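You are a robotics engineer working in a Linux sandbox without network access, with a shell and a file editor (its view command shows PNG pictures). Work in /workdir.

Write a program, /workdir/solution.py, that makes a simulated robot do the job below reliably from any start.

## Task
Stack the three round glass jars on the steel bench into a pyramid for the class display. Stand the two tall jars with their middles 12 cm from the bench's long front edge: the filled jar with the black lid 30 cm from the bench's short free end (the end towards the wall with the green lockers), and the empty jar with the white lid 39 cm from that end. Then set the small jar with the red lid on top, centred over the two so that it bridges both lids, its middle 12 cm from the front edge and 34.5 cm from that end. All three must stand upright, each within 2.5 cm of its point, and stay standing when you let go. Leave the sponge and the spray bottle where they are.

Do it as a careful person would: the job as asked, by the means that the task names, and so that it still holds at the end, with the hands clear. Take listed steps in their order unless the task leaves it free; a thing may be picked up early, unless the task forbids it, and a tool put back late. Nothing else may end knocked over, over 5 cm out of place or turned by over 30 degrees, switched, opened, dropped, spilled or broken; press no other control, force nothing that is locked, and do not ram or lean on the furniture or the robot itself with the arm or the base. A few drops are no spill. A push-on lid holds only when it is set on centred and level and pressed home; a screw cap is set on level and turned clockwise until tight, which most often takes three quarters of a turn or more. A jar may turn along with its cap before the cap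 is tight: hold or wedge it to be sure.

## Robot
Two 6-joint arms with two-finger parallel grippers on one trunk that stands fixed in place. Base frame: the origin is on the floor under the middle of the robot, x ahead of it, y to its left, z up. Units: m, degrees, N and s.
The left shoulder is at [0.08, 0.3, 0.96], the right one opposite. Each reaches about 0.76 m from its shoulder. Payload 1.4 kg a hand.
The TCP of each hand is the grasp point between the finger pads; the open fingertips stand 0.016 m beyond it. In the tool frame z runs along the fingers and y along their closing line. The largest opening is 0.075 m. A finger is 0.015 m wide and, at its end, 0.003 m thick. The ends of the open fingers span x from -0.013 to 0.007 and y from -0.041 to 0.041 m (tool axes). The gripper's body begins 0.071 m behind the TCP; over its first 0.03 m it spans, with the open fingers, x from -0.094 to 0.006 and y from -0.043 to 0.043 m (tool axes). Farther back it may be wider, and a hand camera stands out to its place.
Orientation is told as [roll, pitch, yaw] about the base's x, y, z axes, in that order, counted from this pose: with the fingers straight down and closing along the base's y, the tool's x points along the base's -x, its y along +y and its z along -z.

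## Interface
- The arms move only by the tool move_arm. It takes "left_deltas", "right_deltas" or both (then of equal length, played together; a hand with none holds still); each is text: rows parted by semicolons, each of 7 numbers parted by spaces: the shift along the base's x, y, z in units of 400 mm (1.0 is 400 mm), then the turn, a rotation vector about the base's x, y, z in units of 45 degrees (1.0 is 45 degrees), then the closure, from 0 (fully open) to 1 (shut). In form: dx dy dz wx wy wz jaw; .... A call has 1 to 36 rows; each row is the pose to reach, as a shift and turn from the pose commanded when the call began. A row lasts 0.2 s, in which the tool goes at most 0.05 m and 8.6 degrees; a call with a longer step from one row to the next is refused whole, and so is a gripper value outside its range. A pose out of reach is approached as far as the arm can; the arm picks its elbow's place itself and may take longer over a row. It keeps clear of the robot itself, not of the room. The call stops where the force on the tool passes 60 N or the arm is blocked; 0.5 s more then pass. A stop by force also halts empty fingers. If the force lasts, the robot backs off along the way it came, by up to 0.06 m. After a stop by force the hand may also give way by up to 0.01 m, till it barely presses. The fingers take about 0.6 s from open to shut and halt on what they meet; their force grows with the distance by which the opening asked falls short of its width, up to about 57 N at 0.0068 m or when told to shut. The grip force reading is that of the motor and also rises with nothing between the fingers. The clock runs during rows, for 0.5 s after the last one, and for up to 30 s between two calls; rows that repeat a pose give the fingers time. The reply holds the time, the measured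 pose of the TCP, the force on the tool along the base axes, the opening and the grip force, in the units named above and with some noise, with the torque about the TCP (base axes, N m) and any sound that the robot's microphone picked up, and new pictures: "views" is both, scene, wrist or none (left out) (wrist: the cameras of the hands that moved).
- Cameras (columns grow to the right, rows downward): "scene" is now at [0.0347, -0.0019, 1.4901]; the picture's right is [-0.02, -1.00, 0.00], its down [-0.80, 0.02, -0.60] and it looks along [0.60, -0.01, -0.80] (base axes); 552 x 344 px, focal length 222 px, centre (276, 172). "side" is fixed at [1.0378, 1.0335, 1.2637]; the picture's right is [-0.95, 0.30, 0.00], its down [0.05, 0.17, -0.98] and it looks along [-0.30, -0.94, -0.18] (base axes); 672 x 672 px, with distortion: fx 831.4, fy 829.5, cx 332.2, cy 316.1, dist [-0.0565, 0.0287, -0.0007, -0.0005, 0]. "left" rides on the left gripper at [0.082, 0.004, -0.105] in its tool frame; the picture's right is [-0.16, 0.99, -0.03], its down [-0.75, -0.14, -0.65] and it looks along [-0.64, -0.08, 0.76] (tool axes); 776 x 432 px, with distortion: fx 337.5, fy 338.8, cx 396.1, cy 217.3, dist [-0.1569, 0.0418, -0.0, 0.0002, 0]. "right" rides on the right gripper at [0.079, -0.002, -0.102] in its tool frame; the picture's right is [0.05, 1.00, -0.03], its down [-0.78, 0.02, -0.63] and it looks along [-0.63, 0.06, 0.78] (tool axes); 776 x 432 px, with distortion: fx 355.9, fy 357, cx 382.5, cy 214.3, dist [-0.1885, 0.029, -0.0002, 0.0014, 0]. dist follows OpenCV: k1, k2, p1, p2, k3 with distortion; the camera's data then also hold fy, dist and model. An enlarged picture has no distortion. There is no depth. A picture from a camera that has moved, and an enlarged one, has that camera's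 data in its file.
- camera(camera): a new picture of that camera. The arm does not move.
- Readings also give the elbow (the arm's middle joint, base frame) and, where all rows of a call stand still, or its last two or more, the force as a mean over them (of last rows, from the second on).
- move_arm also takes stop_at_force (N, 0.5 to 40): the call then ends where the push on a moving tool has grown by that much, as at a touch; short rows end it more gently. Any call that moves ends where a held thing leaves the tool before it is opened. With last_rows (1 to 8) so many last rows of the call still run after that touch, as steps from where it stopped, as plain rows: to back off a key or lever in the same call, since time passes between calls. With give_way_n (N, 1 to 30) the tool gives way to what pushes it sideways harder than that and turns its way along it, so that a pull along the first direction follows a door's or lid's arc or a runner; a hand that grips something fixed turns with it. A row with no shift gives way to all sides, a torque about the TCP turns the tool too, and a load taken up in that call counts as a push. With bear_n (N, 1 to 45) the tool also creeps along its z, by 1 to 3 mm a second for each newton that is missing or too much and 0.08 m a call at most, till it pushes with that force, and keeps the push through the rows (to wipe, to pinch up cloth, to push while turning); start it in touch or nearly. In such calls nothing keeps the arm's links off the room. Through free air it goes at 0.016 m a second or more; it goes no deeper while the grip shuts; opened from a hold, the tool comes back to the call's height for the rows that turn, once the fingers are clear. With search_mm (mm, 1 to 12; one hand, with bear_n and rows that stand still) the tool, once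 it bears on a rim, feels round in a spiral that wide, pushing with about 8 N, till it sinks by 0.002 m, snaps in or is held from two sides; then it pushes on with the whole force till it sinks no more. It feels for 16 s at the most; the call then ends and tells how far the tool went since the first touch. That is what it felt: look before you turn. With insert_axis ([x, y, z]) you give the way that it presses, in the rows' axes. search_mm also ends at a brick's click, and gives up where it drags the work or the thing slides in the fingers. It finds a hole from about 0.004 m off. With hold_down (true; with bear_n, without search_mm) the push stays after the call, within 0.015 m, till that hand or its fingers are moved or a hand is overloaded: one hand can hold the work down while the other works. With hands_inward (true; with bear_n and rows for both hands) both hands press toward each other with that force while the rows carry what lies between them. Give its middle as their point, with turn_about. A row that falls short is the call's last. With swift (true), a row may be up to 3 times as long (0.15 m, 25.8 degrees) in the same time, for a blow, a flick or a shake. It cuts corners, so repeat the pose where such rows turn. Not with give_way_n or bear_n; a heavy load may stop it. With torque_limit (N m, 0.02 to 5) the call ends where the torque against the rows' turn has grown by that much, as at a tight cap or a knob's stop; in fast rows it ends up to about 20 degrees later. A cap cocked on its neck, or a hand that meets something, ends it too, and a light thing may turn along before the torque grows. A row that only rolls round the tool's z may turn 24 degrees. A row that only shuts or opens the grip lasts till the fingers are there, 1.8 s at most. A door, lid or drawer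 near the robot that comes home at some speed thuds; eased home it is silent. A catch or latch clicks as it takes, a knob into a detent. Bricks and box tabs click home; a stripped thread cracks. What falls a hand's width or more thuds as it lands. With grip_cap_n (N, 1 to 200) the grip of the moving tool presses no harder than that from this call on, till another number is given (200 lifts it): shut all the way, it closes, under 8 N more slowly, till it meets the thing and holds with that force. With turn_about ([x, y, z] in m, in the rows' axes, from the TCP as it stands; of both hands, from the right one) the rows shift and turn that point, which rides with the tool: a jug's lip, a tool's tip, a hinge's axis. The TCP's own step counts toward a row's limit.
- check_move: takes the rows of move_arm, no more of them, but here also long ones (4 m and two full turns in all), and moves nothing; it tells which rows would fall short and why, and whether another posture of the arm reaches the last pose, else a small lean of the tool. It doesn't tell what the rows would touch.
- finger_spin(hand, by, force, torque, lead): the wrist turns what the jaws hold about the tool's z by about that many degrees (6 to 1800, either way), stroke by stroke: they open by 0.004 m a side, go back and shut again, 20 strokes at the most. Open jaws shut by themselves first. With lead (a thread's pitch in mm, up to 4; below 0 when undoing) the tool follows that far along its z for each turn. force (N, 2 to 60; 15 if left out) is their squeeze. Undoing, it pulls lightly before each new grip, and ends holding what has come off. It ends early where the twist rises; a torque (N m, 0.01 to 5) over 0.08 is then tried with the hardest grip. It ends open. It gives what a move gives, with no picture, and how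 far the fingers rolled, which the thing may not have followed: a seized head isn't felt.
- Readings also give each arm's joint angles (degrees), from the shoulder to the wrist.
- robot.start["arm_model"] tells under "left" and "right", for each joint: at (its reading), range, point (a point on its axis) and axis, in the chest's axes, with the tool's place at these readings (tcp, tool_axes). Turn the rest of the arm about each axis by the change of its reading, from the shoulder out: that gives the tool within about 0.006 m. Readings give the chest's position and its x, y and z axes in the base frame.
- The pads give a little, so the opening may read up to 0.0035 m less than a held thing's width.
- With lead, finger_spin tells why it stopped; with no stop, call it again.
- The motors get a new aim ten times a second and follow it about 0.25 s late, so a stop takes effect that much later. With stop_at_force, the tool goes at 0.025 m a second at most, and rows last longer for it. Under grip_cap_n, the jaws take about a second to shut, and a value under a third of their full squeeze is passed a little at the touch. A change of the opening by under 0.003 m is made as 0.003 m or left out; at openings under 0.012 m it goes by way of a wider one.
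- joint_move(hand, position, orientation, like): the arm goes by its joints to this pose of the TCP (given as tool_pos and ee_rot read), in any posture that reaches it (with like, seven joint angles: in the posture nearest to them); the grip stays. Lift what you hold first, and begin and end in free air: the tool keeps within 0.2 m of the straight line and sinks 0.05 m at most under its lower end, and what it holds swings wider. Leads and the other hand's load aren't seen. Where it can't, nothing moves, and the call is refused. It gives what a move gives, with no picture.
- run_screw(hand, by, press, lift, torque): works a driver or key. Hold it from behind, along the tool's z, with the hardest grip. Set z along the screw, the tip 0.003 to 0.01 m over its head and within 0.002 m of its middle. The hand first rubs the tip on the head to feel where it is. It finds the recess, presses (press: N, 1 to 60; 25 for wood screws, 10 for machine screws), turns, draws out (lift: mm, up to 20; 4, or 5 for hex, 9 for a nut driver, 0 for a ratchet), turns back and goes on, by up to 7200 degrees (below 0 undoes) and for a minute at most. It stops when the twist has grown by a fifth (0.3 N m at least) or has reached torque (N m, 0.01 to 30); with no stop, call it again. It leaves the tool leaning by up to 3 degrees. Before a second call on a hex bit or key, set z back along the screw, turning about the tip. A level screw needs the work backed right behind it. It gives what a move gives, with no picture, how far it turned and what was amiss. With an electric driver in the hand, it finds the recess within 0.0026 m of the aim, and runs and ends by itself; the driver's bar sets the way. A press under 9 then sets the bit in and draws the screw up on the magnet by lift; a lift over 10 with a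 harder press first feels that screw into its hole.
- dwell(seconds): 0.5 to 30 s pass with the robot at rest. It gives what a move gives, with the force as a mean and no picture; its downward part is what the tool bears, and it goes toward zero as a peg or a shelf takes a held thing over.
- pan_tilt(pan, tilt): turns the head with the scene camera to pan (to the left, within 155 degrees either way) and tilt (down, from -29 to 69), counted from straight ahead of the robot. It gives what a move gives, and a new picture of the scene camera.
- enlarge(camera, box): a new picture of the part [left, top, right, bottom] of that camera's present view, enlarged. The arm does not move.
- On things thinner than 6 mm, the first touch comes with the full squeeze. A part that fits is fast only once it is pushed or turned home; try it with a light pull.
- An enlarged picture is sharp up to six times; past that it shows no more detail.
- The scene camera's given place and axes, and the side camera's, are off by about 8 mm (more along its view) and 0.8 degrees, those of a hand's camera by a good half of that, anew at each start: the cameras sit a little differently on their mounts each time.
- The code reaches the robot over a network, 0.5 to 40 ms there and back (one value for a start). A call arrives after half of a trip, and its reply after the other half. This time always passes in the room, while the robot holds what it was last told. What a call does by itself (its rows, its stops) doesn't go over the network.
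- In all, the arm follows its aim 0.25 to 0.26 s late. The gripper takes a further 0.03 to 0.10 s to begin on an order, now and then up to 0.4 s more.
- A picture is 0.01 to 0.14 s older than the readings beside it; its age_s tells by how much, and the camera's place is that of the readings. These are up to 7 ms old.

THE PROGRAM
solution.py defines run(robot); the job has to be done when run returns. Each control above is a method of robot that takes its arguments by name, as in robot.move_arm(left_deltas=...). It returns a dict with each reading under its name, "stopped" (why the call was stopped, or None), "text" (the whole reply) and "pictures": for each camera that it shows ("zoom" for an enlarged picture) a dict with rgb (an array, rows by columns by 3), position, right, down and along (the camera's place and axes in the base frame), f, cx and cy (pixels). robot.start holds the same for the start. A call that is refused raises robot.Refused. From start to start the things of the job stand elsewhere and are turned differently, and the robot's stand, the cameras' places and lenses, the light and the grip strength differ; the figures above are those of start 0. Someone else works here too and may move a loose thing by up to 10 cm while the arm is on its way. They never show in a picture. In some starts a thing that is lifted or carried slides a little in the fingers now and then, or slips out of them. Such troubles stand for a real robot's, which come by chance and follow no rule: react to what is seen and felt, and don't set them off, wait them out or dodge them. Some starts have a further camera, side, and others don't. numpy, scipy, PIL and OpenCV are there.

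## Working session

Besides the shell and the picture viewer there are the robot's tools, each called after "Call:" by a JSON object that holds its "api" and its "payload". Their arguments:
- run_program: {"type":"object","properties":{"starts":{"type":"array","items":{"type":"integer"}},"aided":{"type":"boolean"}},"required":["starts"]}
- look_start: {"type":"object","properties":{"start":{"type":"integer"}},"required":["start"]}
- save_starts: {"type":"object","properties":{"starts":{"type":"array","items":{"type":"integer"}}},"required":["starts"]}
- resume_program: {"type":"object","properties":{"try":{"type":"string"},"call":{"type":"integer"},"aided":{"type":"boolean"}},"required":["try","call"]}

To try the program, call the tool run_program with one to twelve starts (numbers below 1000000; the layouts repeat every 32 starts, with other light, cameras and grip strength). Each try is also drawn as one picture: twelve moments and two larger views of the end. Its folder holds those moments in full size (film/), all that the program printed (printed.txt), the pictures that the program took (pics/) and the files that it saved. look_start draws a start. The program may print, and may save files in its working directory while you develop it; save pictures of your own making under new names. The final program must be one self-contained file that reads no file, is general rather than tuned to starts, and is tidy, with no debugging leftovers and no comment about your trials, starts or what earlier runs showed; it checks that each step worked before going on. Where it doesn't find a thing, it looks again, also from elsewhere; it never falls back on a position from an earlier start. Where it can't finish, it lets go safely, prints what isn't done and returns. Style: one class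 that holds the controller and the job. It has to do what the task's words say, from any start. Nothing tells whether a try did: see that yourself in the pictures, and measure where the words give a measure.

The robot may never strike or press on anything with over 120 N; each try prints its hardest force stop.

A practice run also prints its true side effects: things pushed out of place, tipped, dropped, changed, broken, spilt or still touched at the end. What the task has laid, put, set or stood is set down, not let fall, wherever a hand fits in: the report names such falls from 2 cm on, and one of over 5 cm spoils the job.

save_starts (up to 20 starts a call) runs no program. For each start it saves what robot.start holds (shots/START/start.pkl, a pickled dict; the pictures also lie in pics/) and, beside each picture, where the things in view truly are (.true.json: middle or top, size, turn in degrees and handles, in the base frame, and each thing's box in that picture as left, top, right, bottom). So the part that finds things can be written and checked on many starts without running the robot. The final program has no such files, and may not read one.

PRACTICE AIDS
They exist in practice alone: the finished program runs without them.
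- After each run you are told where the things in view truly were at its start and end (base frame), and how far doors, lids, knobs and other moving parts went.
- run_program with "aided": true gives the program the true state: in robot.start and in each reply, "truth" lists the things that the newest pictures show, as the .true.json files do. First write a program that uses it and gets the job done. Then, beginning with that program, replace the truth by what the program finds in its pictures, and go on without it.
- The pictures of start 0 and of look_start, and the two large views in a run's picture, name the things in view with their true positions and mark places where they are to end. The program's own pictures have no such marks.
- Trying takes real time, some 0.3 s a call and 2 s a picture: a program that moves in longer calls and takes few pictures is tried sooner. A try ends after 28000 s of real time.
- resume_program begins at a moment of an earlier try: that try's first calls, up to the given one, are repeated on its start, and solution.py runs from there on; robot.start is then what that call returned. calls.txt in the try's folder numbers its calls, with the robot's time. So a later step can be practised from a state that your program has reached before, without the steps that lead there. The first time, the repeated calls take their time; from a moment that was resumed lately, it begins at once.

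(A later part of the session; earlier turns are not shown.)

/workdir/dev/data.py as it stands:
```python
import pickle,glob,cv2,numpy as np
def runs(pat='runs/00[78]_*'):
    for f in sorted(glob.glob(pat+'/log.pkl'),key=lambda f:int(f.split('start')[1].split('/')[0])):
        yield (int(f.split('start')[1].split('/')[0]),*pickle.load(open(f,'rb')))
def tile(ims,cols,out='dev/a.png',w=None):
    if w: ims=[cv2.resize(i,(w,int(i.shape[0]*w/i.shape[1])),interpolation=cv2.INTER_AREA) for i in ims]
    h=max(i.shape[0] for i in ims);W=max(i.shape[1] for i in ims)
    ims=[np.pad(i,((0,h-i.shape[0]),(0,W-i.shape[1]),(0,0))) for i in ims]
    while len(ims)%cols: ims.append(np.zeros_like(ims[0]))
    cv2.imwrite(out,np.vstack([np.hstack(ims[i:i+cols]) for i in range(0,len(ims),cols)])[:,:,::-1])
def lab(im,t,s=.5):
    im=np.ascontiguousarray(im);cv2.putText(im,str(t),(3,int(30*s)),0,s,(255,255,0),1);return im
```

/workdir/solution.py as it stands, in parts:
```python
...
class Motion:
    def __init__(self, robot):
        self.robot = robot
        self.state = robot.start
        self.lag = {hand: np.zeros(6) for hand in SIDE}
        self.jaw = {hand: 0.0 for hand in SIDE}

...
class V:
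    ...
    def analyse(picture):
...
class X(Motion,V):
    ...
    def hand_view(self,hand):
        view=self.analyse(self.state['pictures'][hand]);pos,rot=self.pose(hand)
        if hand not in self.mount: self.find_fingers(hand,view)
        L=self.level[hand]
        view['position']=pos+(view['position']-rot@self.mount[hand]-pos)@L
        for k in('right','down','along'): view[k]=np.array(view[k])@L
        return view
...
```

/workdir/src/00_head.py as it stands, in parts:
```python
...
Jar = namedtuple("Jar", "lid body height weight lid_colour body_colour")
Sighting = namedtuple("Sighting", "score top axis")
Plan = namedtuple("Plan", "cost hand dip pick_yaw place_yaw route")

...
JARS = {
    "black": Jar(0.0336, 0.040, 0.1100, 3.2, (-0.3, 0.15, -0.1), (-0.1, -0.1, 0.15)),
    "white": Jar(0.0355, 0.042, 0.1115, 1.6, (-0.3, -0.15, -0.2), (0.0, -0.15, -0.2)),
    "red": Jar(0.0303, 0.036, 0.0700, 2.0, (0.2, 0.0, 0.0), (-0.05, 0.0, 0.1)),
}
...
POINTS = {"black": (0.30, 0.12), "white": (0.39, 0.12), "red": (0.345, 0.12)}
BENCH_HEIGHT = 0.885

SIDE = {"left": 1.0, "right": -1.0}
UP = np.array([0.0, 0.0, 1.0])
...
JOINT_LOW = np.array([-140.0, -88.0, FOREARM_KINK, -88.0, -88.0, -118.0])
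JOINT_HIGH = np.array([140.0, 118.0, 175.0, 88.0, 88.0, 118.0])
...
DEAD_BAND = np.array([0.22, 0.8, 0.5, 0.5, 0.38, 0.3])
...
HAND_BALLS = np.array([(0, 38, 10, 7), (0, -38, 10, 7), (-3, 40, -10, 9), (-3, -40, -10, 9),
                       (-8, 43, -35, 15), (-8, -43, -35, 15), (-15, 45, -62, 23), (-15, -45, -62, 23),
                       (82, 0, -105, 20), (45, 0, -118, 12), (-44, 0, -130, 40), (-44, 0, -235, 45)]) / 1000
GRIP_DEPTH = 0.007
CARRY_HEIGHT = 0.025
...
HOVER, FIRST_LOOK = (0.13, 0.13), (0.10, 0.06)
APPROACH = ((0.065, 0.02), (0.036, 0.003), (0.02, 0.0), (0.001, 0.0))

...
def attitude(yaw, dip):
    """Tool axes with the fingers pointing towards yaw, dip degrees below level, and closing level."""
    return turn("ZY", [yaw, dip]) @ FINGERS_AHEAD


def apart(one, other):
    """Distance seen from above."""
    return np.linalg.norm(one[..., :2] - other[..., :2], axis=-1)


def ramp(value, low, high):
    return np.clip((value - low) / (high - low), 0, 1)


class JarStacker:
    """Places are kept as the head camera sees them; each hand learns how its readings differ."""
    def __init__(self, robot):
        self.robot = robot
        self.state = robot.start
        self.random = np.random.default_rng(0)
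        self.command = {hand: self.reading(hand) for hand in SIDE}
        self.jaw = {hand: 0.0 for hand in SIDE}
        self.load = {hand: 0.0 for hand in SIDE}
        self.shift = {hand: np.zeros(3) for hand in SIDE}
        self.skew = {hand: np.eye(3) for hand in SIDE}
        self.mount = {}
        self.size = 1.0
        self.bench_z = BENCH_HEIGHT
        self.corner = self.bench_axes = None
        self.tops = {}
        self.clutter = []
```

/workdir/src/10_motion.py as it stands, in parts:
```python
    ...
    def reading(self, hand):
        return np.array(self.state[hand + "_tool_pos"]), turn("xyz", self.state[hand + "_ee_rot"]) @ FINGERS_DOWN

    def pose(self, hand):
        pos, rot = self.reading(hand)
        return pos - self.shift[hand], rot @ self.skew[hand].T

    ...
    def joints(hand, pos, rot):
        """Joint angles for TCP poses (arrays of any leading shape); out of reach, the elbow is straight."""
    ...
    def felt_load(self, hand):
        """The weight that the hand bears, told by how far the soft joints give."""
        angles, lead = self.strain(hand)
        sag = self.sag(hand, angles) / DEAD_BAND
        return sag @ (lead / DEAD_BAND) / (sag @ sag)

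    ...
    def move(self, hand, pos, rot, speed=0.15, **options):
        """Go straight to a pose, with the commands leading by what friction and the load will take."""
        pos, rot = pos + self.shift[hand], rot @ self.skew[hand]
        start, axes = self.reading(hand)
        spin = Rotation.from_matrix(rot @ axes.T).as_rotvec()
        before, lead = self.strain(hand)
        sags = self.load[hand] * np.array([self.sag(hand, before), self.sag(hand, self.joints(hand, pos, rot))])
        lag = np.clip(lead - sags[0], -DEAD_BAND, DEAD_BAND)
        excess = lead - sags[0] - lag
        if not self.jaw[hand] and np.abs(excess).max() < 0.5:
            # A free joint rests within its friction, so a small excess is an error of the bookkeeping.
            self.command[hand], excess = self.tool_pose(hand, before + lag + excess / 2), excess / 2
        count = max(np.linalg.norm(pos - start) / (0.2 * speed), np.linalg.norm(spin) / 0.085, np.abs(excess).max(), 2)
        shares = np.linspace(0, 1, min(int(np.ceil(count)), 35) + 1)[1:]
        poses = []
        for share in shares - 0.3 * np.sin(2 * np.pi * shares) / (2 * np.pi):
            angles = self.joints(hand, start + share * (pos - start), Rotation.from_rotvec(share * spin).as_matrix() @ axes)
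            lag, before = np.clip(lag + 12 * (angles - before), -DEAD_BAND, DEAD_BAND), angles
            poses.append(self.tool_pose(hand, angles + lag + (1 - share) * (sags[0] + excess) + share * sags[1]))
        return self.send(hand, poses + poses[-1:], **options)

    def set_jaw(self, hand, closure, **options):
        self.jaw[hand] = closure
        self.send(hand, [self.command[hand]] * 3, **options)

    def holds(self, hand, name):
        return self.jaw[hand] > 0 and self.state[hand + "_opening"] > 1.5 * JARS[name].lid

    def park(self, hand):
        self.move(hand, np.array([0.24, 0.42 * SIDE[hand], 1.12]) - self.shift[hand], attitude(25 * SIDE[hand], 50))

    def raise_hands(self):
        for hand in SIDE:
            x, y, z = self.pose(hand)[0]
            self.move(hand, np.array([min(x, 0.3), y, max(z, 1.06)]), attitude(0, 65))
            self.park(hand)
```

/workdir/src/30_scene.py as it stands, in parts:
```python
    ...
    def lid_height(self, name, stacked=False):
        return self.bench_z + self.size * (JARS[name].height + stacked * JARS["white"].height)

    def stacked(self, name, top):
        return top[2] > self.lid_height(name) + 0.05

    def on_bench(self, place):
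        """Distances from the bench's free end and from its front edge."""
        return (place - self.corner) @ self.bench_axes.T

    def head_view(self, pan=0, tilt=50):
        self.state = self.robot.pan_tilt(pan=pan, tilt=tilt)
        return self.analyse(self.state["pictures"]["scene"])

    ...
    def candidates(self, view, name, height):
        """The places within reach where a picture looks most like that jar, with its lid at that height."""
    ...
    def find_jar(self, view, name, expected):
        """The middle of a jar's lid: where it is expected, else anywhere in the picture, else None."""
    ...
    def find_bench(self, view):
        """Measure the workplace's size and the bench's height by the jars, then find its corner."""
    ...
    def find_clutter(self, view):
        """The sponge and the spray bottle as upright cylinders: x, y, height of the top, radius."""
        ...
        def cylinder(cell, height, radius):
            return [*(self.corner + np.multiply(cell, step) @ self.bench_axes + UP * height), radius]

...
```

```bash
cd /workdir && df -h . | tail -1 && python3 - <<'E'
def sub(f,a,b):
    s=open(f).read();assert a in s,a;open(f,'w').write(s.replace(a,b))
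f='src/00_head.py'
sub(f,'Jar(0.0336,','Jar(0.0340,');sub(f,'Jar(0.0355,','Jar(0.0358,');sub(f,'Jar(0.0303,','Jar(0.0306,');sub(f,'BENCH_HEIGHT = 0.885','BENCH_HEIGHT = 0.88')
sub(f,'(82, 0, -105, 20)','(82, 0, -105, 25)')
sub(f,'"cost hand dip pick_yaw place_yaw route"','"cost hand route"')
sub(f,'APPROACH = ((0.065, 0.02), (0.036, 0.003), (0.02, 0.0), (0.001, 0.0))','APPROACH = ((0.065, 0.02), (0.036, 0.003), (0.02, 0.0), (0.0, 0.0))\n# A plan that costs more than this brushes something or strains a joint.\nCOST_LIMIT = 6.0')
sub(f,"        self.shift = {","        self.lag = {hand: np.zeros(6) for hand in SIDE}\n        self.shift = {")
f='src/10_motion.py'
sub(f,"return sag @ (lead / DEAD_BAND) / (sag @ sag)","return sag @ ((lead - self.lag[hand]) / DEAD_BAND) / (sag @ sag)")
sub(f,"        return self.send(hand, poses + poses[-1:]","        self.lag[hand] = lag\n        return self.send(hand, poses + poses[-1:]")
E
cat >> src/30_scene.py <<'E'
    def survey(self, expected):
        """Find the jars, the bench and the clutter, turning the head elsewhere for what is missing."""
        self.tops = {}
        for pan, tilt in HEAD_POSES:
            view = self.head_view(pan, tilt)
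            for name in JARS.keys() - self.tops.keys():
                top = self.find_jar(view, name, expected.get(name, []))
                if top is not None:
                    self.tops[name] = top
            if self.corner is None and self.tops:
                self.find_bench(view)
            if self.corner is not None:
                if not self.clutter or (pan, tilt) == HEAD_POSES[0]:
                    self.clutter = self.find_clutter(view)
                if len(self.tops) == len(JARS):
                    return

E
sed -i 's/^BENCH_HEIGHT = 0.88/BENCH_HEIGHT = 0.88\nHEAD_POSES = ((0, 50), (-25, 58), (25, 45))/' src/00_head.py
cat > src/40_plan.py <<'E'
    # ---------------------------------------------------------------- planning a carry

    def jar_cylinders(self, name, top):
        return [[*top, JARS[name].lid * self.size], [*(top - 0.022 * UP), JARS[name].body * self.size]]

    def obstacles(self, *without):
        jars = [part for name, top in self.tops.items() if name not in without for part in self.jar_cylinders(name, top)]
        return np.array(jars + self.clutter + [[0.0, 0.0, self.bench_z, 5.0]])

    @staticmethod
    def station(grip, rot, back, up):
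        return grip - back * np.cross(rot[..., 1], UP) + up * UP

    @staticmethod
    def hand_gaps(pos, rot, cylinders):
        """The gap between the hand and each cylinder, for any array of poses."""
        balls = (pos[..., None, :] + HAND_BALLS[:, :3] @ np.swapaxes(rot, -1, -2))[..., None, :]
        out, over = apart(balls, cylinders) - cylinders[:, 3], balls[..., 2] - cylinders[:, 2]
        return (np.hypot(out.clip(0), over.clip(0)) + np.maximum(out, over).clip(max=0) - HAND_BALLS[:, 3:]).min(-2)

    def jar_gaps(self, name, grip, cylinders):
        """The gap between a jar held at grip and each cylinder."""
        foot = grip[..., None, 2] + GRIP_DEPTH - JARS[name].height * self.size
        return np.maximum(apart(grip[..., None, :], cylinders) - cylinders[:, 3] - JARS[name].body * self.size,
                          foot - cylinders[:, 2])

    @staticmethod
    def gap_cost(gaps, enough):
        gap = gaps.min(-1)
        return 10 * ramp(gap, enough, 0) ** 3 - 500 * gap.clip(max=0)

    def pose_cost(self, hand, pos, rot, cylinders):
        angles = self.joints(hand, pos + self.shift[hand], rot @ self.skew[hand])
        room = np.minimum(angles - JOINT_LOW, JOINT_HIGH - angles) * [3, 3, 1, 3, 3, 3]
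        strain = 10 * ramp(room.min(-1), 45, 8) ** 3 + 100 * (room.min(-1) < 5)
        return strain + self.gap_cost(self.hand_gaps(pos, rot, cylinders), 0.012)

    def way_in(self, grip, rot):
        """Points on the hand's way to a grip; before its first look it may be lower than it knows."""
        stations = (HOVER, (FIRST_LOOK[0], FIRST_LOOK[1] - 0.02), *APPROACH)
        return np.array([self.station(grip, rot, *station) for station in stations])

    def attitudes(self, start, goal, cylinders):
        """The best hands and attitudes for taking a lid at start and leaving it at goal."""
        yaws = np.arange(-90, 91, 6)
        found = []
        for dip in range(10, 56, 4):
            rots = np.array([attitude(yaw, dip) for yaw in yaws])
            for hand in SIDE:
                pick, place = (self.pose_cost(hand, self.way_in(grip, rots), rots, cylinders).max(0)
                               + (self.joints(hand, grip, rots)[:, 4] / 45) ** 2 for grip in (start, goal))
                cost = pick[:, None] + place + ((yaws[:, None] - yaws) / 50) ** 2 + ((dip - 38) / 25) ** 2
                for first, last in zip(*np.unravel_index(np.argsort(cost, None)[:12:4], cost.shape)):
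                    found.append((cost[first, last], hand, dip, yaws[first], yaws[last]))
        return sorted(found)[:24]

    def routes(self, name, start, goal, cylinders):
        """The best ways for the jar: up, over to a point where it changes height, and on to above the goal."""
        ticks = np.arange(-0.2, 0.21, 0.02)
        vias = (start + goal) / 2 + np.stack(np.meshgrid(ticks, ticks, 0), -1).reshape(-1, 3)
        vias = vias[self.on_bench(vias).min(1) > 0.08]
        routes = np.array([np.array([start, [x, y, start[2]], [x, y, goal[2]], goal]) + UP * lift
                           for x, y, _ in vias for lift in (CARRY_HEIGHT, CARRY_HEIGHT + 0.035)])
        gaps = self.jar_gaps(name, self.along(routes), cylinders)
        legs = apart(routes[:, 1:], routes[:, :-1])
        heights = routes[:, 1:, 2] - self.lid_height(name)
        cost = (self.gap_cost(gaps, 0.008)[:, 2:].max(1) + self.gap_cost(gaps, CARRY_HEIGHT).mean(1)
                + (legs * (1 + legs + 40 * heights)).sum(1))
        order = np.argsort(cost)[:60]
        return routes[order], cost[order]

    @staticmethod
    def along(routes):
        """Closely spaced values along routes of four corners each."""
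        return np.concatenate([np.linspace(routes[:, leg], routes[:, leg + 1], count, axis=1)
                               for leg, count in enumerate((10, 3, 10))], 1)

    def plan(self, name, goal, *ignored):
        """The best carry of a jar's lid to goal, as a hand and the poses of its route."""
        start, goal = self.tops[name] - GRIP_DEPTH * UP, goal - GRIP_DEPTH * UP
        cylinders = self.obstacles(name, *ignored)
        routes, route_costs = self.routes(name, start, goal, cylinders)
        plans = []
        for cost, hand, dip, first, last in self.attitudes(start, goal, cylinders):
            yaws = first + (last - first) * np.array([0, 0.5, 0.5, 1])
            rots = np.array([attitude(yaw, dip) for yaw in self.along(yaws[None])[0]])
            costs = cost + route_costs + self.pose_cost(hand, self.along(routes), rots, cylinders)[:, 2:-2].max(1)
            plans.append(Plan(costs.min(), hand, [(pos, attitude(yaw, dip)) for pos, yaw in zip(routes[costs.argmin()], yaws)]))
        return min(plans, key=lambda plan: plan.cost)

    def spots_aside(self, blocker, name, goal, plan):
        """Free places near a jar that leave room for the pyramid and for another jar's planned carry."""
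        ticks = np.arange(-0.2, 0.21, 0.025)
        spots = self.tops[blocker] + np.stack(np.meshgrid(ticks, ticks, 0), -1).reshape(-1, 3)
        spots[:, 2] = self.lid_height(blocker)
        places = self.on_bench(spots)
        spots = spots[(places > 0.09).all(1) & (places < (0.72, 0.3)).all(1)]
        cylinders = np.c_[spots, np.full(len(spots), JARS[blocker].body)]
        gaps = [self.jar_gaps(blocker, spots, self.obstacles(blocker)[:-1]).T]
        gaps += [self.jar_gaps(lower, self.point(lower)[None], cylinders) for lower in ("black", "white")]
        if plan:
            gaps.append(self.jar_gaps(name, self.along(np.array([[pos for pos, _ in plan.route]]))[0], cylinders))
            for top, (_, rot) in ((self.tops[name], plan.route[0]), (goal, plan.route[-1])):
                gaps.append(self.hand_gaps(self.way_in(top - GRIP_DEPTH * UP, rot), rot, cylinders))
        cost = self.gap_cost(np.vstack(gaps).T, 0.05) + 4 * apart(spots, self.tops[blocker])
        return spots[np.argsort(cost)[:5]]

    def next_carry(self, name, goal):
        """The jar to carry now, its goal and the plan: this jar, or first one that is in its way."""
        plan = self.plan(name, goal)
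        options = [(plan.cost, name, goal, plan)]
        if plan.cost > COST_LIMIT:
            for blocker in self.tops.keys() - {name}:
                cleared = self.plan(name, goal, blocker)
                if cleared.cost < plan.cost - 2 and not self.in_place(blocker):
                    for spot in self.spots_aside(blocker, name, goal, cleared):
                        aside = self.plan(blocker, spot)
                        options.append((max(aside.cost, cleared.cost) + 0.1 * len(options), blocker, spot, aside))
        return min(options, key=lambda option: option[0])[1:]

E
cat > src/50_job.py <<'E'
    # ---------------------------------------------------------------- one carry

    def sight(self, hand, name, doubt, depth_doubt, lean=0.0):
        """Find the jar with the hand's camera and correct the hand's idea of its own pose by it."""
        top = self.tops[name]
        sighting = self.match_jar(self.hand_view(hand), name, top, doubt, depth_doubt, lean)
        if sighting.score < 0.27:
            return False
        pos, rot = self.pose(hand)
        tilt = Rotation.from_rotvec(np.cross(UP, sighting.axis) * (lean > 0)).as_matrix()
        self.skew[hand] = rot.T @ tilt @ rot @ self.skew[hand]
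        self.shift[hand] = self.shift[hand] + pos + (sighting.top - pos) @ tilt - top
        return True

    def reach(self, hand, name, rot):
        """Steer the open fingers round a lid; gives up if the jar is not where the survey saw it."""
        grip, trusted = self.tops[name] - GRIP_DEPTH * UP, self.shift[hand]
        frame = np.array([np.cross(rot[:, 1], UP), rot[:, 1], UP])
        play = np.clip((0.0375 - JARS[name].lid * self.size) / 2, 0.0008, 0.002)
        if not (self.move(hand, self.station(grip, rot, *HOVER), rot)
                and self.move(hand, self.station(grip, rot, *FIRST_LOOK), rot, 0.08)
                and self.sight(hand, name, 0.04, 0.04, lean=4.0)):
            return False
        for back, up in APPROACH:
            station, far = self.station(grip, rot, back, up), back > 0.05
            allowed = 0.01 if far else np.array([0.005, play if back else 0.003, 0.003])
            for _ in range(6):
                if apart(self.shift[hand], trusted) > 0.02 or not self.move(hand, station, rot, 0.06 if far else 0.03):
                    return False
                if not (self.sight(hand, name, 0.012, 0.012, lean=1.0) if far else self.sight(hand, name, 0.007, 0.0015)):
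                    return False
                miss = (np.abs(frame @ (self.pose(hand)[0] - station)) / allowed).max()
                if miss < 1:
                    break
            if miss > 2:
                return False
        return True

    def lift(self, hand, name, pos, rot):
        """Take up the jar's weight and raise it, weighing it on the way."""
        self.load[hand] = JARS[name].weight
        self.move(hand, self.pose(hand)[0] + 0.002 * UP, rot)
        for _ in range(4):
            if not (self.holds(hand, name) and self.move(hand, pos, rot, 0.04)):
                return False
            if abs(self.pose(hand)[0][2] - pos[2]) < 0.004:
                break
            self.load[hand] = np.clip(self.felt_load(hand), 0.0, 3 * JARS[name].weight)
        return self.holds(hand, name)

    def set_down(self, hand, name, pos, rot):
        """Lower the jar till it stands, and hand its weight over so that the arm is slack."""
        for height in (0.008, -0.004):
            if not (self.holds(hand, name) and self.move(hand, pos + height * UP, rot, 0.025)):
                return
        self.load[hand] = 0.0
        for _ in range(5):
            before = self.pose(hand)[0]
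            self.move(hand, before - 0.001 * UP, rot)
            if not self.holds(hand, name) or self.pose(hand)[0][2] > before[2] - 0.003:
                return

    def withdraw(self, hand):
        """Open the fingers, draw them off the lid and park the hand."""
        self.load[hand] = 0.0
        if self.jaw[hand]:
            self.set_jaw(hand, 0.0)
        pos, rot = self.pose(hand)
        self.move(hand, self.station(pos, rot, 0.028, 0.022), rot, 0.04)
        self.move(hand, self.station(pos, rot, 0.08, max(self.bench_z + 0.24 - pos[2], 0.05)), rot)
        self.park(hand)

    def carry(self, name, goal, plan):
        """Take a jar by its lid and stand it at goal; tells whether the fingers got to close on it."""
        hand, (lifted, pick_rot), (_, place_rot) = plan.hand, plan.route[0], plan.route[-1]
        reached = self.reach(hand, name, pick_rot)
        if reached:
            pos, rot = self.pose(hand)
            held = (self.tops[name] - pos) @ rot * [1, 0, 1]
            self.set_jaw(hand, 1.0)
            if (self.holds(hand, name) and self.lift(hand, name, lifted, pick_rot)
                    and all(self.move(hand, pos, rot, 0.08) and self.holds(hand, name) for pos, rot in plan.route[1:])):
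                self.set_down(hand, name, goal - place_rot @ held, place_rot)
        self.withdraw(hand)
        return reached

    # ---------------------------------------------------------------- the job

    def point(self, name):
        """Where the task wants the middle of a jar's lid."""
        return self.corner * [1, 1, 0] + POINTS[name] @ self.bench_axes + UP * self.lid_height(name, name == "red")

    def goal(self, name):
        """The jar's point, adjusted to the other jars: clear of its neighbour, or centred on both lids."""
        goal, along = self.point(name), self.bench_axes[0]
        if name == "red":
            return np.append((self.tops["black"] + self.tops["white"])[:2] / 2, goal[2])
        other, away = ("white", -along) if name == "black" else ("black", along)
        if other in self.tops and apart(self.tops[other], self.point(other)) < 0.02:
            spacing = (goal - self.tops[other]) @ away
            return goal + away * (np.clip(spacing, 0.092, 0.096) - spacing)
        return goal + away * 0.0015

    def in_place(self, name, tolerance=0.012):
        if name not in self.tops or self.stacked(name, self.tops[name]) != (name == "red"):
            return False
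        return apart(self.tops[name], self.point(name)) < tolerance

    def next_job(self):
        """The jar to move next and its goal; None if the pyramid stands or a jar is lost."""
        topped = "red" in self.tops and self.stacked("red", self.tops["red"])
        for name in JARS:
            if not self.in_place(name, 0.018 if topped else 0.012):
                if name not in self.tops:
                    return None
                if topped and name != "red":
                    return "red", self.spots_aside("red", name, None, None)[0]
                if name == "red" and apart(self.tops["black"], self.tops["white"]) > 0.104 and not topped:
                    name = "white"
                return name, self.goal(name)
        return None

    def stack(self):
        self.raise_hands()
        self.survey({})
        for _ in range(20):
            job = self.corner is not None and self.next_job()
            if not job:
                break
            name, goal, plan = self.next_carry(*job)
            trusted, before = self.shift[plan.hand], self.tops[name]
            expected = {other: [top] for other, top in self.tops.items()}
            gripped = self.carry(name, goal, plan)
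            if gripped:
                expected[name].insert(0, goal)
            self.survey(expected)
            if not gripped and (name not in self.tops or apart(self.tops[name], before) > 0.004):
                # The jar was moved meanwhile, so its sighting said nothing about the hand.
                self.shift[plan.hand] = trusted

    def run(self):
        self.stack()
        undone = [name for name in JARS if self.corner is None or not self.in_place(name, 0.025)]
        for name in undone:
            print(f"Not done: the jar with the {name} lid is not seen standing at its point.")
        if not undone:
            print("The pyramid stands.")


def run(robot):
    JarStacker(robot).run()
E
cat > dev/debug_tail.py <<'E'


import pickle, time, traceback
np.set_printoptions(precision=1, suppress=True, linewidth=200)
def mm(v): return ','.join('%.0f' % x for x in np.ravel(v) * 1e3)
def m1(v): return ','.join('%.1f' % x for x in np.ravel(v) * 1e3)
class Spy:
    def __init__(s, robot):
        s.r = robot; s.start = robot.start; s.Refused = robot.Refused; s.truth = {}; s.n = 0; s.see(robot.start); s.aided = 'truth' in robot.start
    def see(s, d):
        for t in d.get('truth', []):
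            n = t['name']
            if n == 'specimen jar': n = 'black' if np.prod(t['size']) > 0.00058 else 'red'
            s.truth['white' if n == 'screw-top jar' else n] = t
        return d
    def __getattr__(s, k):
        def f(**a): s.n += 1; return s.see(getattr(s.r, k)(**a))
        return f
class Dbg(JarStacker):
    def __init__(s, robot):
        super().__init__(Spy(robot)); s.out = open('dbg.txt', 'w'); s.matches = []; s.name = None
    def p(s, *a): print(f"{s.robot.n:3d}", *a, file=s.out, flush=True)
    def true_top(s, n):
        t = s.robot.truth[n]; return np.array([*t['centre'][:2], t['foot_top_z'][1] + (.0035 if n == 'white' else 0)])
    def match_jar(s, view, name, guess, *a, **k):
        r = super().match_jar(view, name, guess, *a, **k); s.last = r
        v = {k: v for k, v in view.items() if k not in ('maps', 'green', 'blue')}; v['rgb'] = cv2.imencode('.png', v['rgb'])[1]
        s.matches.append(dict(call=s.robot.n, view=v, name=name, guess=guess, a=a, k=k, r=tuple(r), size=s.size, truth=s.robot.truth.get(name)))
        if 'dist' not in view: s.p('  zoom', name, '%.2f' % r.score, mm(r.top - guess))
        return r
    def survey(s, *a):
        super().survey(*a)
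        s.p('SURVEY t%.0f' % s.state['t'], 'size %.3f' % s.size, *([f"{n} {mm(s.on_bench(t))}{'^' * int(s.stacked(n, t))}" for n, t in sorted(s.tops.items())] if s.corner is not None else ['no bench']), 'clutter', len(s.clutter))
    def carry(s, name, goal, plan, *a):
        s.name = name; R = [r for _, r in plan.route]
        s.p('CARRY', name, 'to', mm(s.on_bench(goal)), plan.hand, 'cost %.1f' % plan.cost, 'dip %.0f' % np.degrees(np.arcsin(-R[0][2, 2])), 'yaw', [round(np.degrees(np.arctan2(r[1, 2], r[0, 2]))) for r in (R[0], R[-1])], 'via', mm(s.on_bench(plan.route[1][0])))
        return super().carry(name, goal, plan, *a)
    def sight(s, hand, name, *a, **k):
        ok = super().sight(hand, name, *a, **k); pos, rot = s.pose(hand); F = np.array([np.cross(rot[:, 1], UP), rot[:, 1], UP])
        s.p('  sight %.2f' % s.last.score, 'rel', m1(F @ (s.tops[name] - GRIP_DEPTH * UP - pos)), 'shift', m1(F @ s.shift[hand]), 'skew', (F @ rot @ Rotation.from_matrix(s.skew[hand]).as_rotvec(degrees=True))[:2], '' if ok else 'LOST')
        return ok
    def find_fingers(s, hand, view):
        super().find_fingers(hand, view); s.p('  fingers %.2f' % s.mount[hand][0], m1(s.mount[hand][1]))
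    def move(s, hand, pos, rot, *a, **k):
        s.aim = pos; return super().move(hand, pos, rot, *a, **k)
    def send(s, hand, poses, **k):
        loud = s.jaw[hand] or getattr(s, 'was', 0)
        s.was = 2 if s.jaw[hand] else max(getattr(s, 'was', 0) - 1, 0)
        if loud and s.robot.aided: k['views'] = 'wrist'
        ok = super().send(hand, poses, **k)
        if loud or not ok or 'pose is now' in s.state['text']:
            x = ''
            if s.robot.aided and s.name:
                t = s.robot.truth[s.name]; x = f"jar-tcp {mm(s.true_top(s.name) - s.reading(hand)[0])} xy {mm(t['centre'][:2])} foot {mm(t['foot_top_z'][0] - s.robot.truth['fluid worktop']['top'][2])} h {mm(np.diff(t['foot_top_z']))}"
            s.p('  send err', mm(s.pose(hand)[0] - s.aim), 'z', mm(s.pose(hand)[0][2] - s.bench_z), 'load %.1f felt %.1f' % (s.load[hand], s.felt_load(hand)), 'open', m1(s.state[hand + '_opening']), x, s.state['stopped'] or ('RESET ' + s.state['text'].split('\n')[-1] if 'pose is now' in s.state['text'] else ''))
        return ok
def run(robot):
    s = Dbg(robot)
    try: s.run()
    except Exception: s.p(traceback.format_exc()); raise
    finally: pickle.dump(s.matches, open('matches.pkl', 'wb'))
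E
cat > build.sh <<'E'
#!/bin/bash
cd /workdir; cat src/*.py > solution.py; [ "$1" = clean ] || cat dev/debug_tail.py >> solution.py; python3 -c "import solution"
E
chmod +x build.sh; ./build.sh; python3 dev/t_bench.py | tail -1
cat > dev/t_plan.py <<'E'
import sys,time;sys.path.insert(0,'dev')
from data import *
exec(''.join(open(f).read() for f in sorted(glob.glob('src/*.py'))))
def mm(v): return ','.join('%.0f' % x for x in np.ravel(v) * 1e3)
import os
if not os.path.exists('dev/scenes.pkl'):
  S=[]
  for s,T,L in runs():
    D=dict(L)
    class R: start=D['start']
    m=JarStacker(R);view=m.analyse(D['scene']['pictures']['scene'])
    for n in JARS: m.tops[n]=m.match_jar(m.analyse(D['zoom '+n]['pictures']['zoom']),n,m.candidates(view,n,m.lid_height(n))[0],.025,.14).top
    m.find_bench(view);m.clutter=m.find_clutter(view);m.robot=None;m.state=None;S.append((s,m.__dict__))
  pickle.dump(S,open('dev/scenes.pkl','wb'))
for s,d in pickle.load(open('dev/scenes.pkl','rb')):
    m=JarStacker.__new__(JarStacker);m.__dict__=d;line=f'{s:2d}';t0=time.time()
    for k in range(6):
        j=m.next_job()
        if not j: break
        n,g,p=m.next_carry(*j);R=[r for _,r in p.route];m.tops[n]=g
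        line+=f" | {n[0]}{'' if n==j[0] else '->'+mm(m.on_bench(g))} {p.hand[0]} c{p.cost:.1f} d{np.degrees(np.arcsin(-R[0][2,2])):.0f} y{[round(np.degrees(np.arctan2(r[1,2],r[0,2]))) for r in (R[0],R[-1])]}"
    print(line,'%.1fs'%(time.time()-t0))
E
python3 dev/t_plan.py
```

```text
/dev/vda        252G  2.4G   79G   3% /
[-5.9  1.7] [16.5  7.5]
 0 | b r c0.4 d30 y[18, 24] | w l c1.2 d22 y[-12, -24] | r l c1.2 d38 y[-18, -30] 0.6s
 1 | w->394,244 l c0.7 d30 y[-30, -24] | b r c0.3 d34 y[18, 24] | w l c0.6 d30 y[-24, -30] | r l c1.1 d34 y[-24, -30] 2.1s
 2 | b r c0.3 d38 y[18, 24] | w l c0.5 d38 y[-30, -30] | r l c1.0 d38 y[-24, -30] 0.6s
 3 | b r c0.3 d38 y[18, 18] | w l c0.8 d30 y[-12, -30] | r l c1.1 d34 y[-30, -36] 0.6s
 4 | b r c0.3 d34 y[24, 24] | w l c1.7 d22 y[6, -18] | r l c1.2 d34 y[-24, -30] 0.6s
 5 | b r c0.3 d34 y[24, 24] | w l c0.6 d38 y[-24, -30] | r l c1.2 d34 y[-24, -36] 0.6s
 6 | b r c0.5 d34 y[18, 24] | w l c0.5 d42 y[-18, -24] | r l c1.1 d38 y[-18, -24] 0.6s
 7 | b r c0.4 d30 y[30, 30] | w l c0.5 d38 y[-18, -24] | r l c1.2 d38 y[-12, -24] 0.6s
 8 | b r c0.3 d38 y[6, 6] | w r c1.0 d30 y[18, 6] | r r c1.2 d38 y[30, 24] 0.6s
 9 | b l c0.7 d22 y[-24, -30] | w l c0.4 d38 y[-12, -18] | r l c1.1 d38 y[-18, -24] 0.6s
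10 | b l c1.2 d18 y[-12, -24] | w l c0.9 d30 y[-6, -18] | r l c1.3 d34 y[-12, -24] 0.6s
11 | b r c0.3 d38 y[18, 24] | w l c6.4 d10 y[-30, -48] | r l c1.5 d26 y[-24, -30] 0.9s
12 | b r c0.4 d34 y[24, 30] | w l c0.5 d42 y[-18, -24] | r l c1.1 d38 y[-12, -24] 0.6s
13 | b r c0.4 d30 y[12, 12] | w r c1.7 d18 y[18, 6] | r r c1.2 d38 y[30, 24] 0.6s
14 | b r c0.4 d30 y[18, 24] | w l c0.7 d38 y[-24, -30] | r l c1.0 d38 y[-30, -36] 0.6s
15 | b r c0.9 d18 y[24, 30] | w l c2.1 d22 y[18, -12] | r l c1.0 d34 y[-18, -24] 0.6s
16 | b r c0.3 d38 y[12, 18] | w l c1.3 d30 y[-48, -42] | r l c1.1 d34 y[-30, -36] 0.6s
17 | b r c0.4 d34 y[24, 30] | w l c0.5 d38 y[-24, -30] | r l c1.1 d38 y[-24, -30] 0.6s
```

```bash
cd /workdir && python3 dev/t_bench.py | cut -c1-50 | paste - -
```

```text
0 0.67 [-1.  5. -1.  4. -2.  4.] 3 [-1.  4.] [ 4. 	1 0.72 [  -6.    3. -203.  -93.  -10.    4.] 3 [-6
2 0.67 [-0.  5. -0.  4. -2.  4.] 3 [-1.  3.] [-6. 	3 0.69 [1. 3. 1. 3. 2. 5.] 3 [2. 3.] [-7. 14.] 0.9
4 0.69 [-2.  5. -2.  3. -2.  5.] 3 [-2.  4.] [-7. 	5 0.70 [4. 9. 6. 7. 6. 5.] 3 [1. 7.] [-7. 24.] 0.9
6 0.60 [-5. -3. -8.  3. -8.  6.] 3 [-3. -2.] [-7. 	7 0.81 [-6.  3. -6.  4. -5.  6.] 3 [-3.  0.] [-11.
8 0.70 [-1.  2. -1.  3. -1.  3.] 3 [1. 0.] [-10.  	9 0.64 [-3.  3. -3.  6. -1.  6.] 3 [-0. -1.] [-7. 
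10 0.78 [-4.  1. -5.  2. -5.  4.] 3 [-2.  1.] [-9.	11 0.83 [-1.  2. -2.  3. -3.  3.] 3 [-1.  1.] [-1.
12 0.68 [-3.  3. -4.  2. -5.  4.] 3 [-3.  3.] [-5.	13 0.67 [ 0. -0. -2. -2. -2.  1.] 3 [ 0. -0.] [-7.
14 0.73 [-4. -0. -6.  1. -5.  4.] 3 [-2. -2.] [-4.	15 0.75 [0. 7. 1. 6. 1. 6.] 3 [-0.  5.] [-6. 16.] 
16 0.71 [-3.  5. -5.  3. -6.  4.] 3 [-4.  5.] [-10	17 0.69 [ 1.  2. -1.  1.  1.  5.] 3 [2. 0.] [2. 2.
[-5.9  1.7] [16.5  7.5]	
```

Call:
{"api": "run_program", "payload": {"starts": [0,2,5], "aided": true}}

```text
start 0: the program ran to its end; ended at 215 s after 172 calls; force stops 0; side effects: none; picture: runs/011_start0/film.png
truly, at the start (base frame, m): specimen jar middle [0.689, -0.098, 0.921], turned -91.0 degrees; fluid worktop top [0.751, 0.048, 0.867], turned -91.0 degrees; screw-top jar middle [0.719, 0.106, 0.92], turned 85.0 degrees; specimen jar middle [0.552, 0.202, 0.901], turned 90.0 degrees; sponge middle [0.516, -0.232, 0.883]; lid middle [0.719, 0.106, 0.969], turned 85.0 degrees; fluid pump outlet valve middle [0.625, 0.557, 1.083], turned to -0.0 degrees (shut 0.0, open 90.0); fluid cupboard left door middle [0.46, 0.275, 0.469], turned to 0.0 degrees (shut 0.0, open 100.0); fluid cupboard right door middle [0.451, -0.165, 0.469], turned to 0.0 degrees (shut 0.0, open 100.0)
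truly, at the end (base frame, m): specimen jar middle [0.537, -0.09, 0.921], turned -85.0 degrees; fluid worktop top [0.751, 0.048, 0.867], turned -91.0 degrees; screw-top jar middle [0.544, 0.006, 0.92], turned 73.0 degrees; specimen jar middle [0.542, -0.043, 1.01], turned 64.0 degrees; sponge middle [0.516, -0.232, 0.883]; fluid pump outlet valve middle [0.625, 0.557, 1.083], turned to -0.0 degrees (shut 0.0, open 90.0)
truly, parts that move: fluid pump outlet valve turns from 0 (shut) to 90 (open) degrees: -0 at the start, -0 to -0 on the way, -0 at the end; fluid cupboard left door turns from 0 (shut) to 100 (open) degrees: 0 at the start, 0 to 0 on the way, 0 at the end; fluid cupboard right door turns from 0 (shut) to 100 (open) degrees: 0 at the start, 0 to 0 on the way, 0 at the end; second disinfectant bottle trigger turns from 0 (shut) to 20 (open) degrees: -0 at the start, -0 to -0 on the way, -0 at the end
The pyramid stands.

start 2: the program ran to its end; ended at 134 s after 106 calls; force stops 0; side effects: none; picture: runs/011_start2/film.png
truly, at the start (base frame, m): specimen jar middle [0.631, -0.118, 0.927], turned 100.0 degrees; fluid worktop top [0.7, 0.111, 0.872], turned -86.0 degrees; screw-top jar middle [0.63, 0.116, 0.926], turned -86.0 degrees; specimen jar middle [0.482, 0.146, 0.907], turned -162.0 degrees; sponge middle [0.499, -0.177, 0.889]; lid middle [0.63, 0.116, 0.976], turned -86.0 degrees; fluid cupboard left door middle [0.384, 0.313, 0.468], turned to 0.0 degrees (shut 0.0, open 100.0); fluid pump outlet valve middle [0.524, 0.615, 1.092], turned to -0.0 degrees (shut 0.0, open 90.0)
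truly, at the end (base frame, m): specimen jar middle [0.496, -0.051, 0.927], turned 106.0 degrees; fluid worktop top [0.7, 0.111, 0.872], turned -86.0 degrees; screw-top jar middle [0.489, 0.037, 0.926], turned -86.0 degrees; specimen jar middle [0.49, -0.013, 1.018], turned -168.0 degrees; fluid pump outlet valve middle [0.524, 0.615, 1.092], turned to -0.0 degrees (shut 0.0, open 90.0); sponge middle [0.499, -0.177, 0.889]
truly, parts that move: fluid cupboard left door turns from 0 (shut) to 100 (open) degrees: 0 at the start, 0 to 0 on the way, 0 at the end; fluid pump outlet valve turns from 0 (shut) to 90 (open) degrees: -0 at the start, -0 to -0 on the way, -0 at the end; second disinfectant bottle trigger turns from 0 (shut) to 20 (open) degrees: -0 at the start, -0 to -0 on the way, -0 at the end; fluid pump switch turns from -24 (shut) to 24 (open) degrees: -24 at the start, -24 to -24 on the way, -24 at the end
The pyramid stands.

start 5: the program ran to its end; ended at 184 s after 146 calls; force stops 0; side effects: none; picture: runs/011_start5/film.png
truly, at the start (base frame, m): specimen jar middle [0.63, -0.087, 0.941], turned -83.0 degrees; fluid worktop top [0.672, 0.069, 0.886], turned -83.0 degrees; screw-top jar middle [0.617, 0.091, 0.94], turned 87.0 degrees; specimen jar middle [0.496, 0.139, 0.921], turned -151.0 degrees; sponge middle [0.551, -0.262, 0.902]; fluid pump outlet valve middle [0.47, 0.563, 1.106], turned to -0.0 degrees (shut 0.0, open 90.0); fluid pump switch middle [0.38, 0.708, 0.961], turned to -24.0 degrees (shut -24.0, open 24.0); fluid pump pressure dial middle [0.367, 0.818, 0.971], turned to 0.0 degrees (shut 0.0, open 240.0); fluid cupboard right door middle [0.341, -0.203, 0.481], turned to 15.6 degrees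 (shut 0.0, open 100.0); glycerol bottle middle [0.602, -0.25, 0.604], turned -90.0 degrees; disinfectant bottle middle [0.726, -0.24, 1.021], turned -69.0 degrees; phenoxy mix bottle middle [0.571, -0.118, 0.604], turned -110.0 degrees
truly, at the end (base frame, m): specimen jar middle [0.474, -0.11, 0.941], turned -83.0 degrees; fluid worktop top [0.672, 0.069, 0.886], turned -83.0 degrees; screw-top jar middle [0.462, -0.026, 0.94], turned 67.0 degrees; specimen jar middle [0.47, -0.077, 1.032], turned -163.0 degrees; fluid pump outlet valve middle [0.47, 0.563, 1.106], turned to -0.0 degrees (shut 0.0, open 90.0); fluid pump switch middle [0.38, 0.708, 0.961], turned to -24.0 degrees (shut -24.0, open 24.0); sponge middle [0.551, -0.262, 0.902]; fluid pump pressure dial middle [0.367, 0.818, 0.971], turned to 0.0 degrees (shut 0.0, open 240.0)
truly, parts that move: fluid pump outlet valve turns from 0 (shut) to 90 (open) degrees: -0 at the start, -0 to -0 on the way, -0 at the end; fluid pump switch turns from -24 (shut) to 24 (open) degrees: -24 at the start, -24 to -24 on the way, -24 at the end; fluid pump pressure dial turns from 0 (shut) to 240 (open) degrees: 0 at the start, 0 to 0 on the way, 0 at the end; fluid cupboard right door turns from 0 (shut) to 100 (open) degrees: 15.6 at the start, 15.6 to 15.6 on the way, 15.6 at the end; second disinfectant bottle trigger turns from 0 (shut) to 20 (open) degrees: -0 at the start, -0 to -0 on the way, -0 at the end
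The pyramid stands.
```

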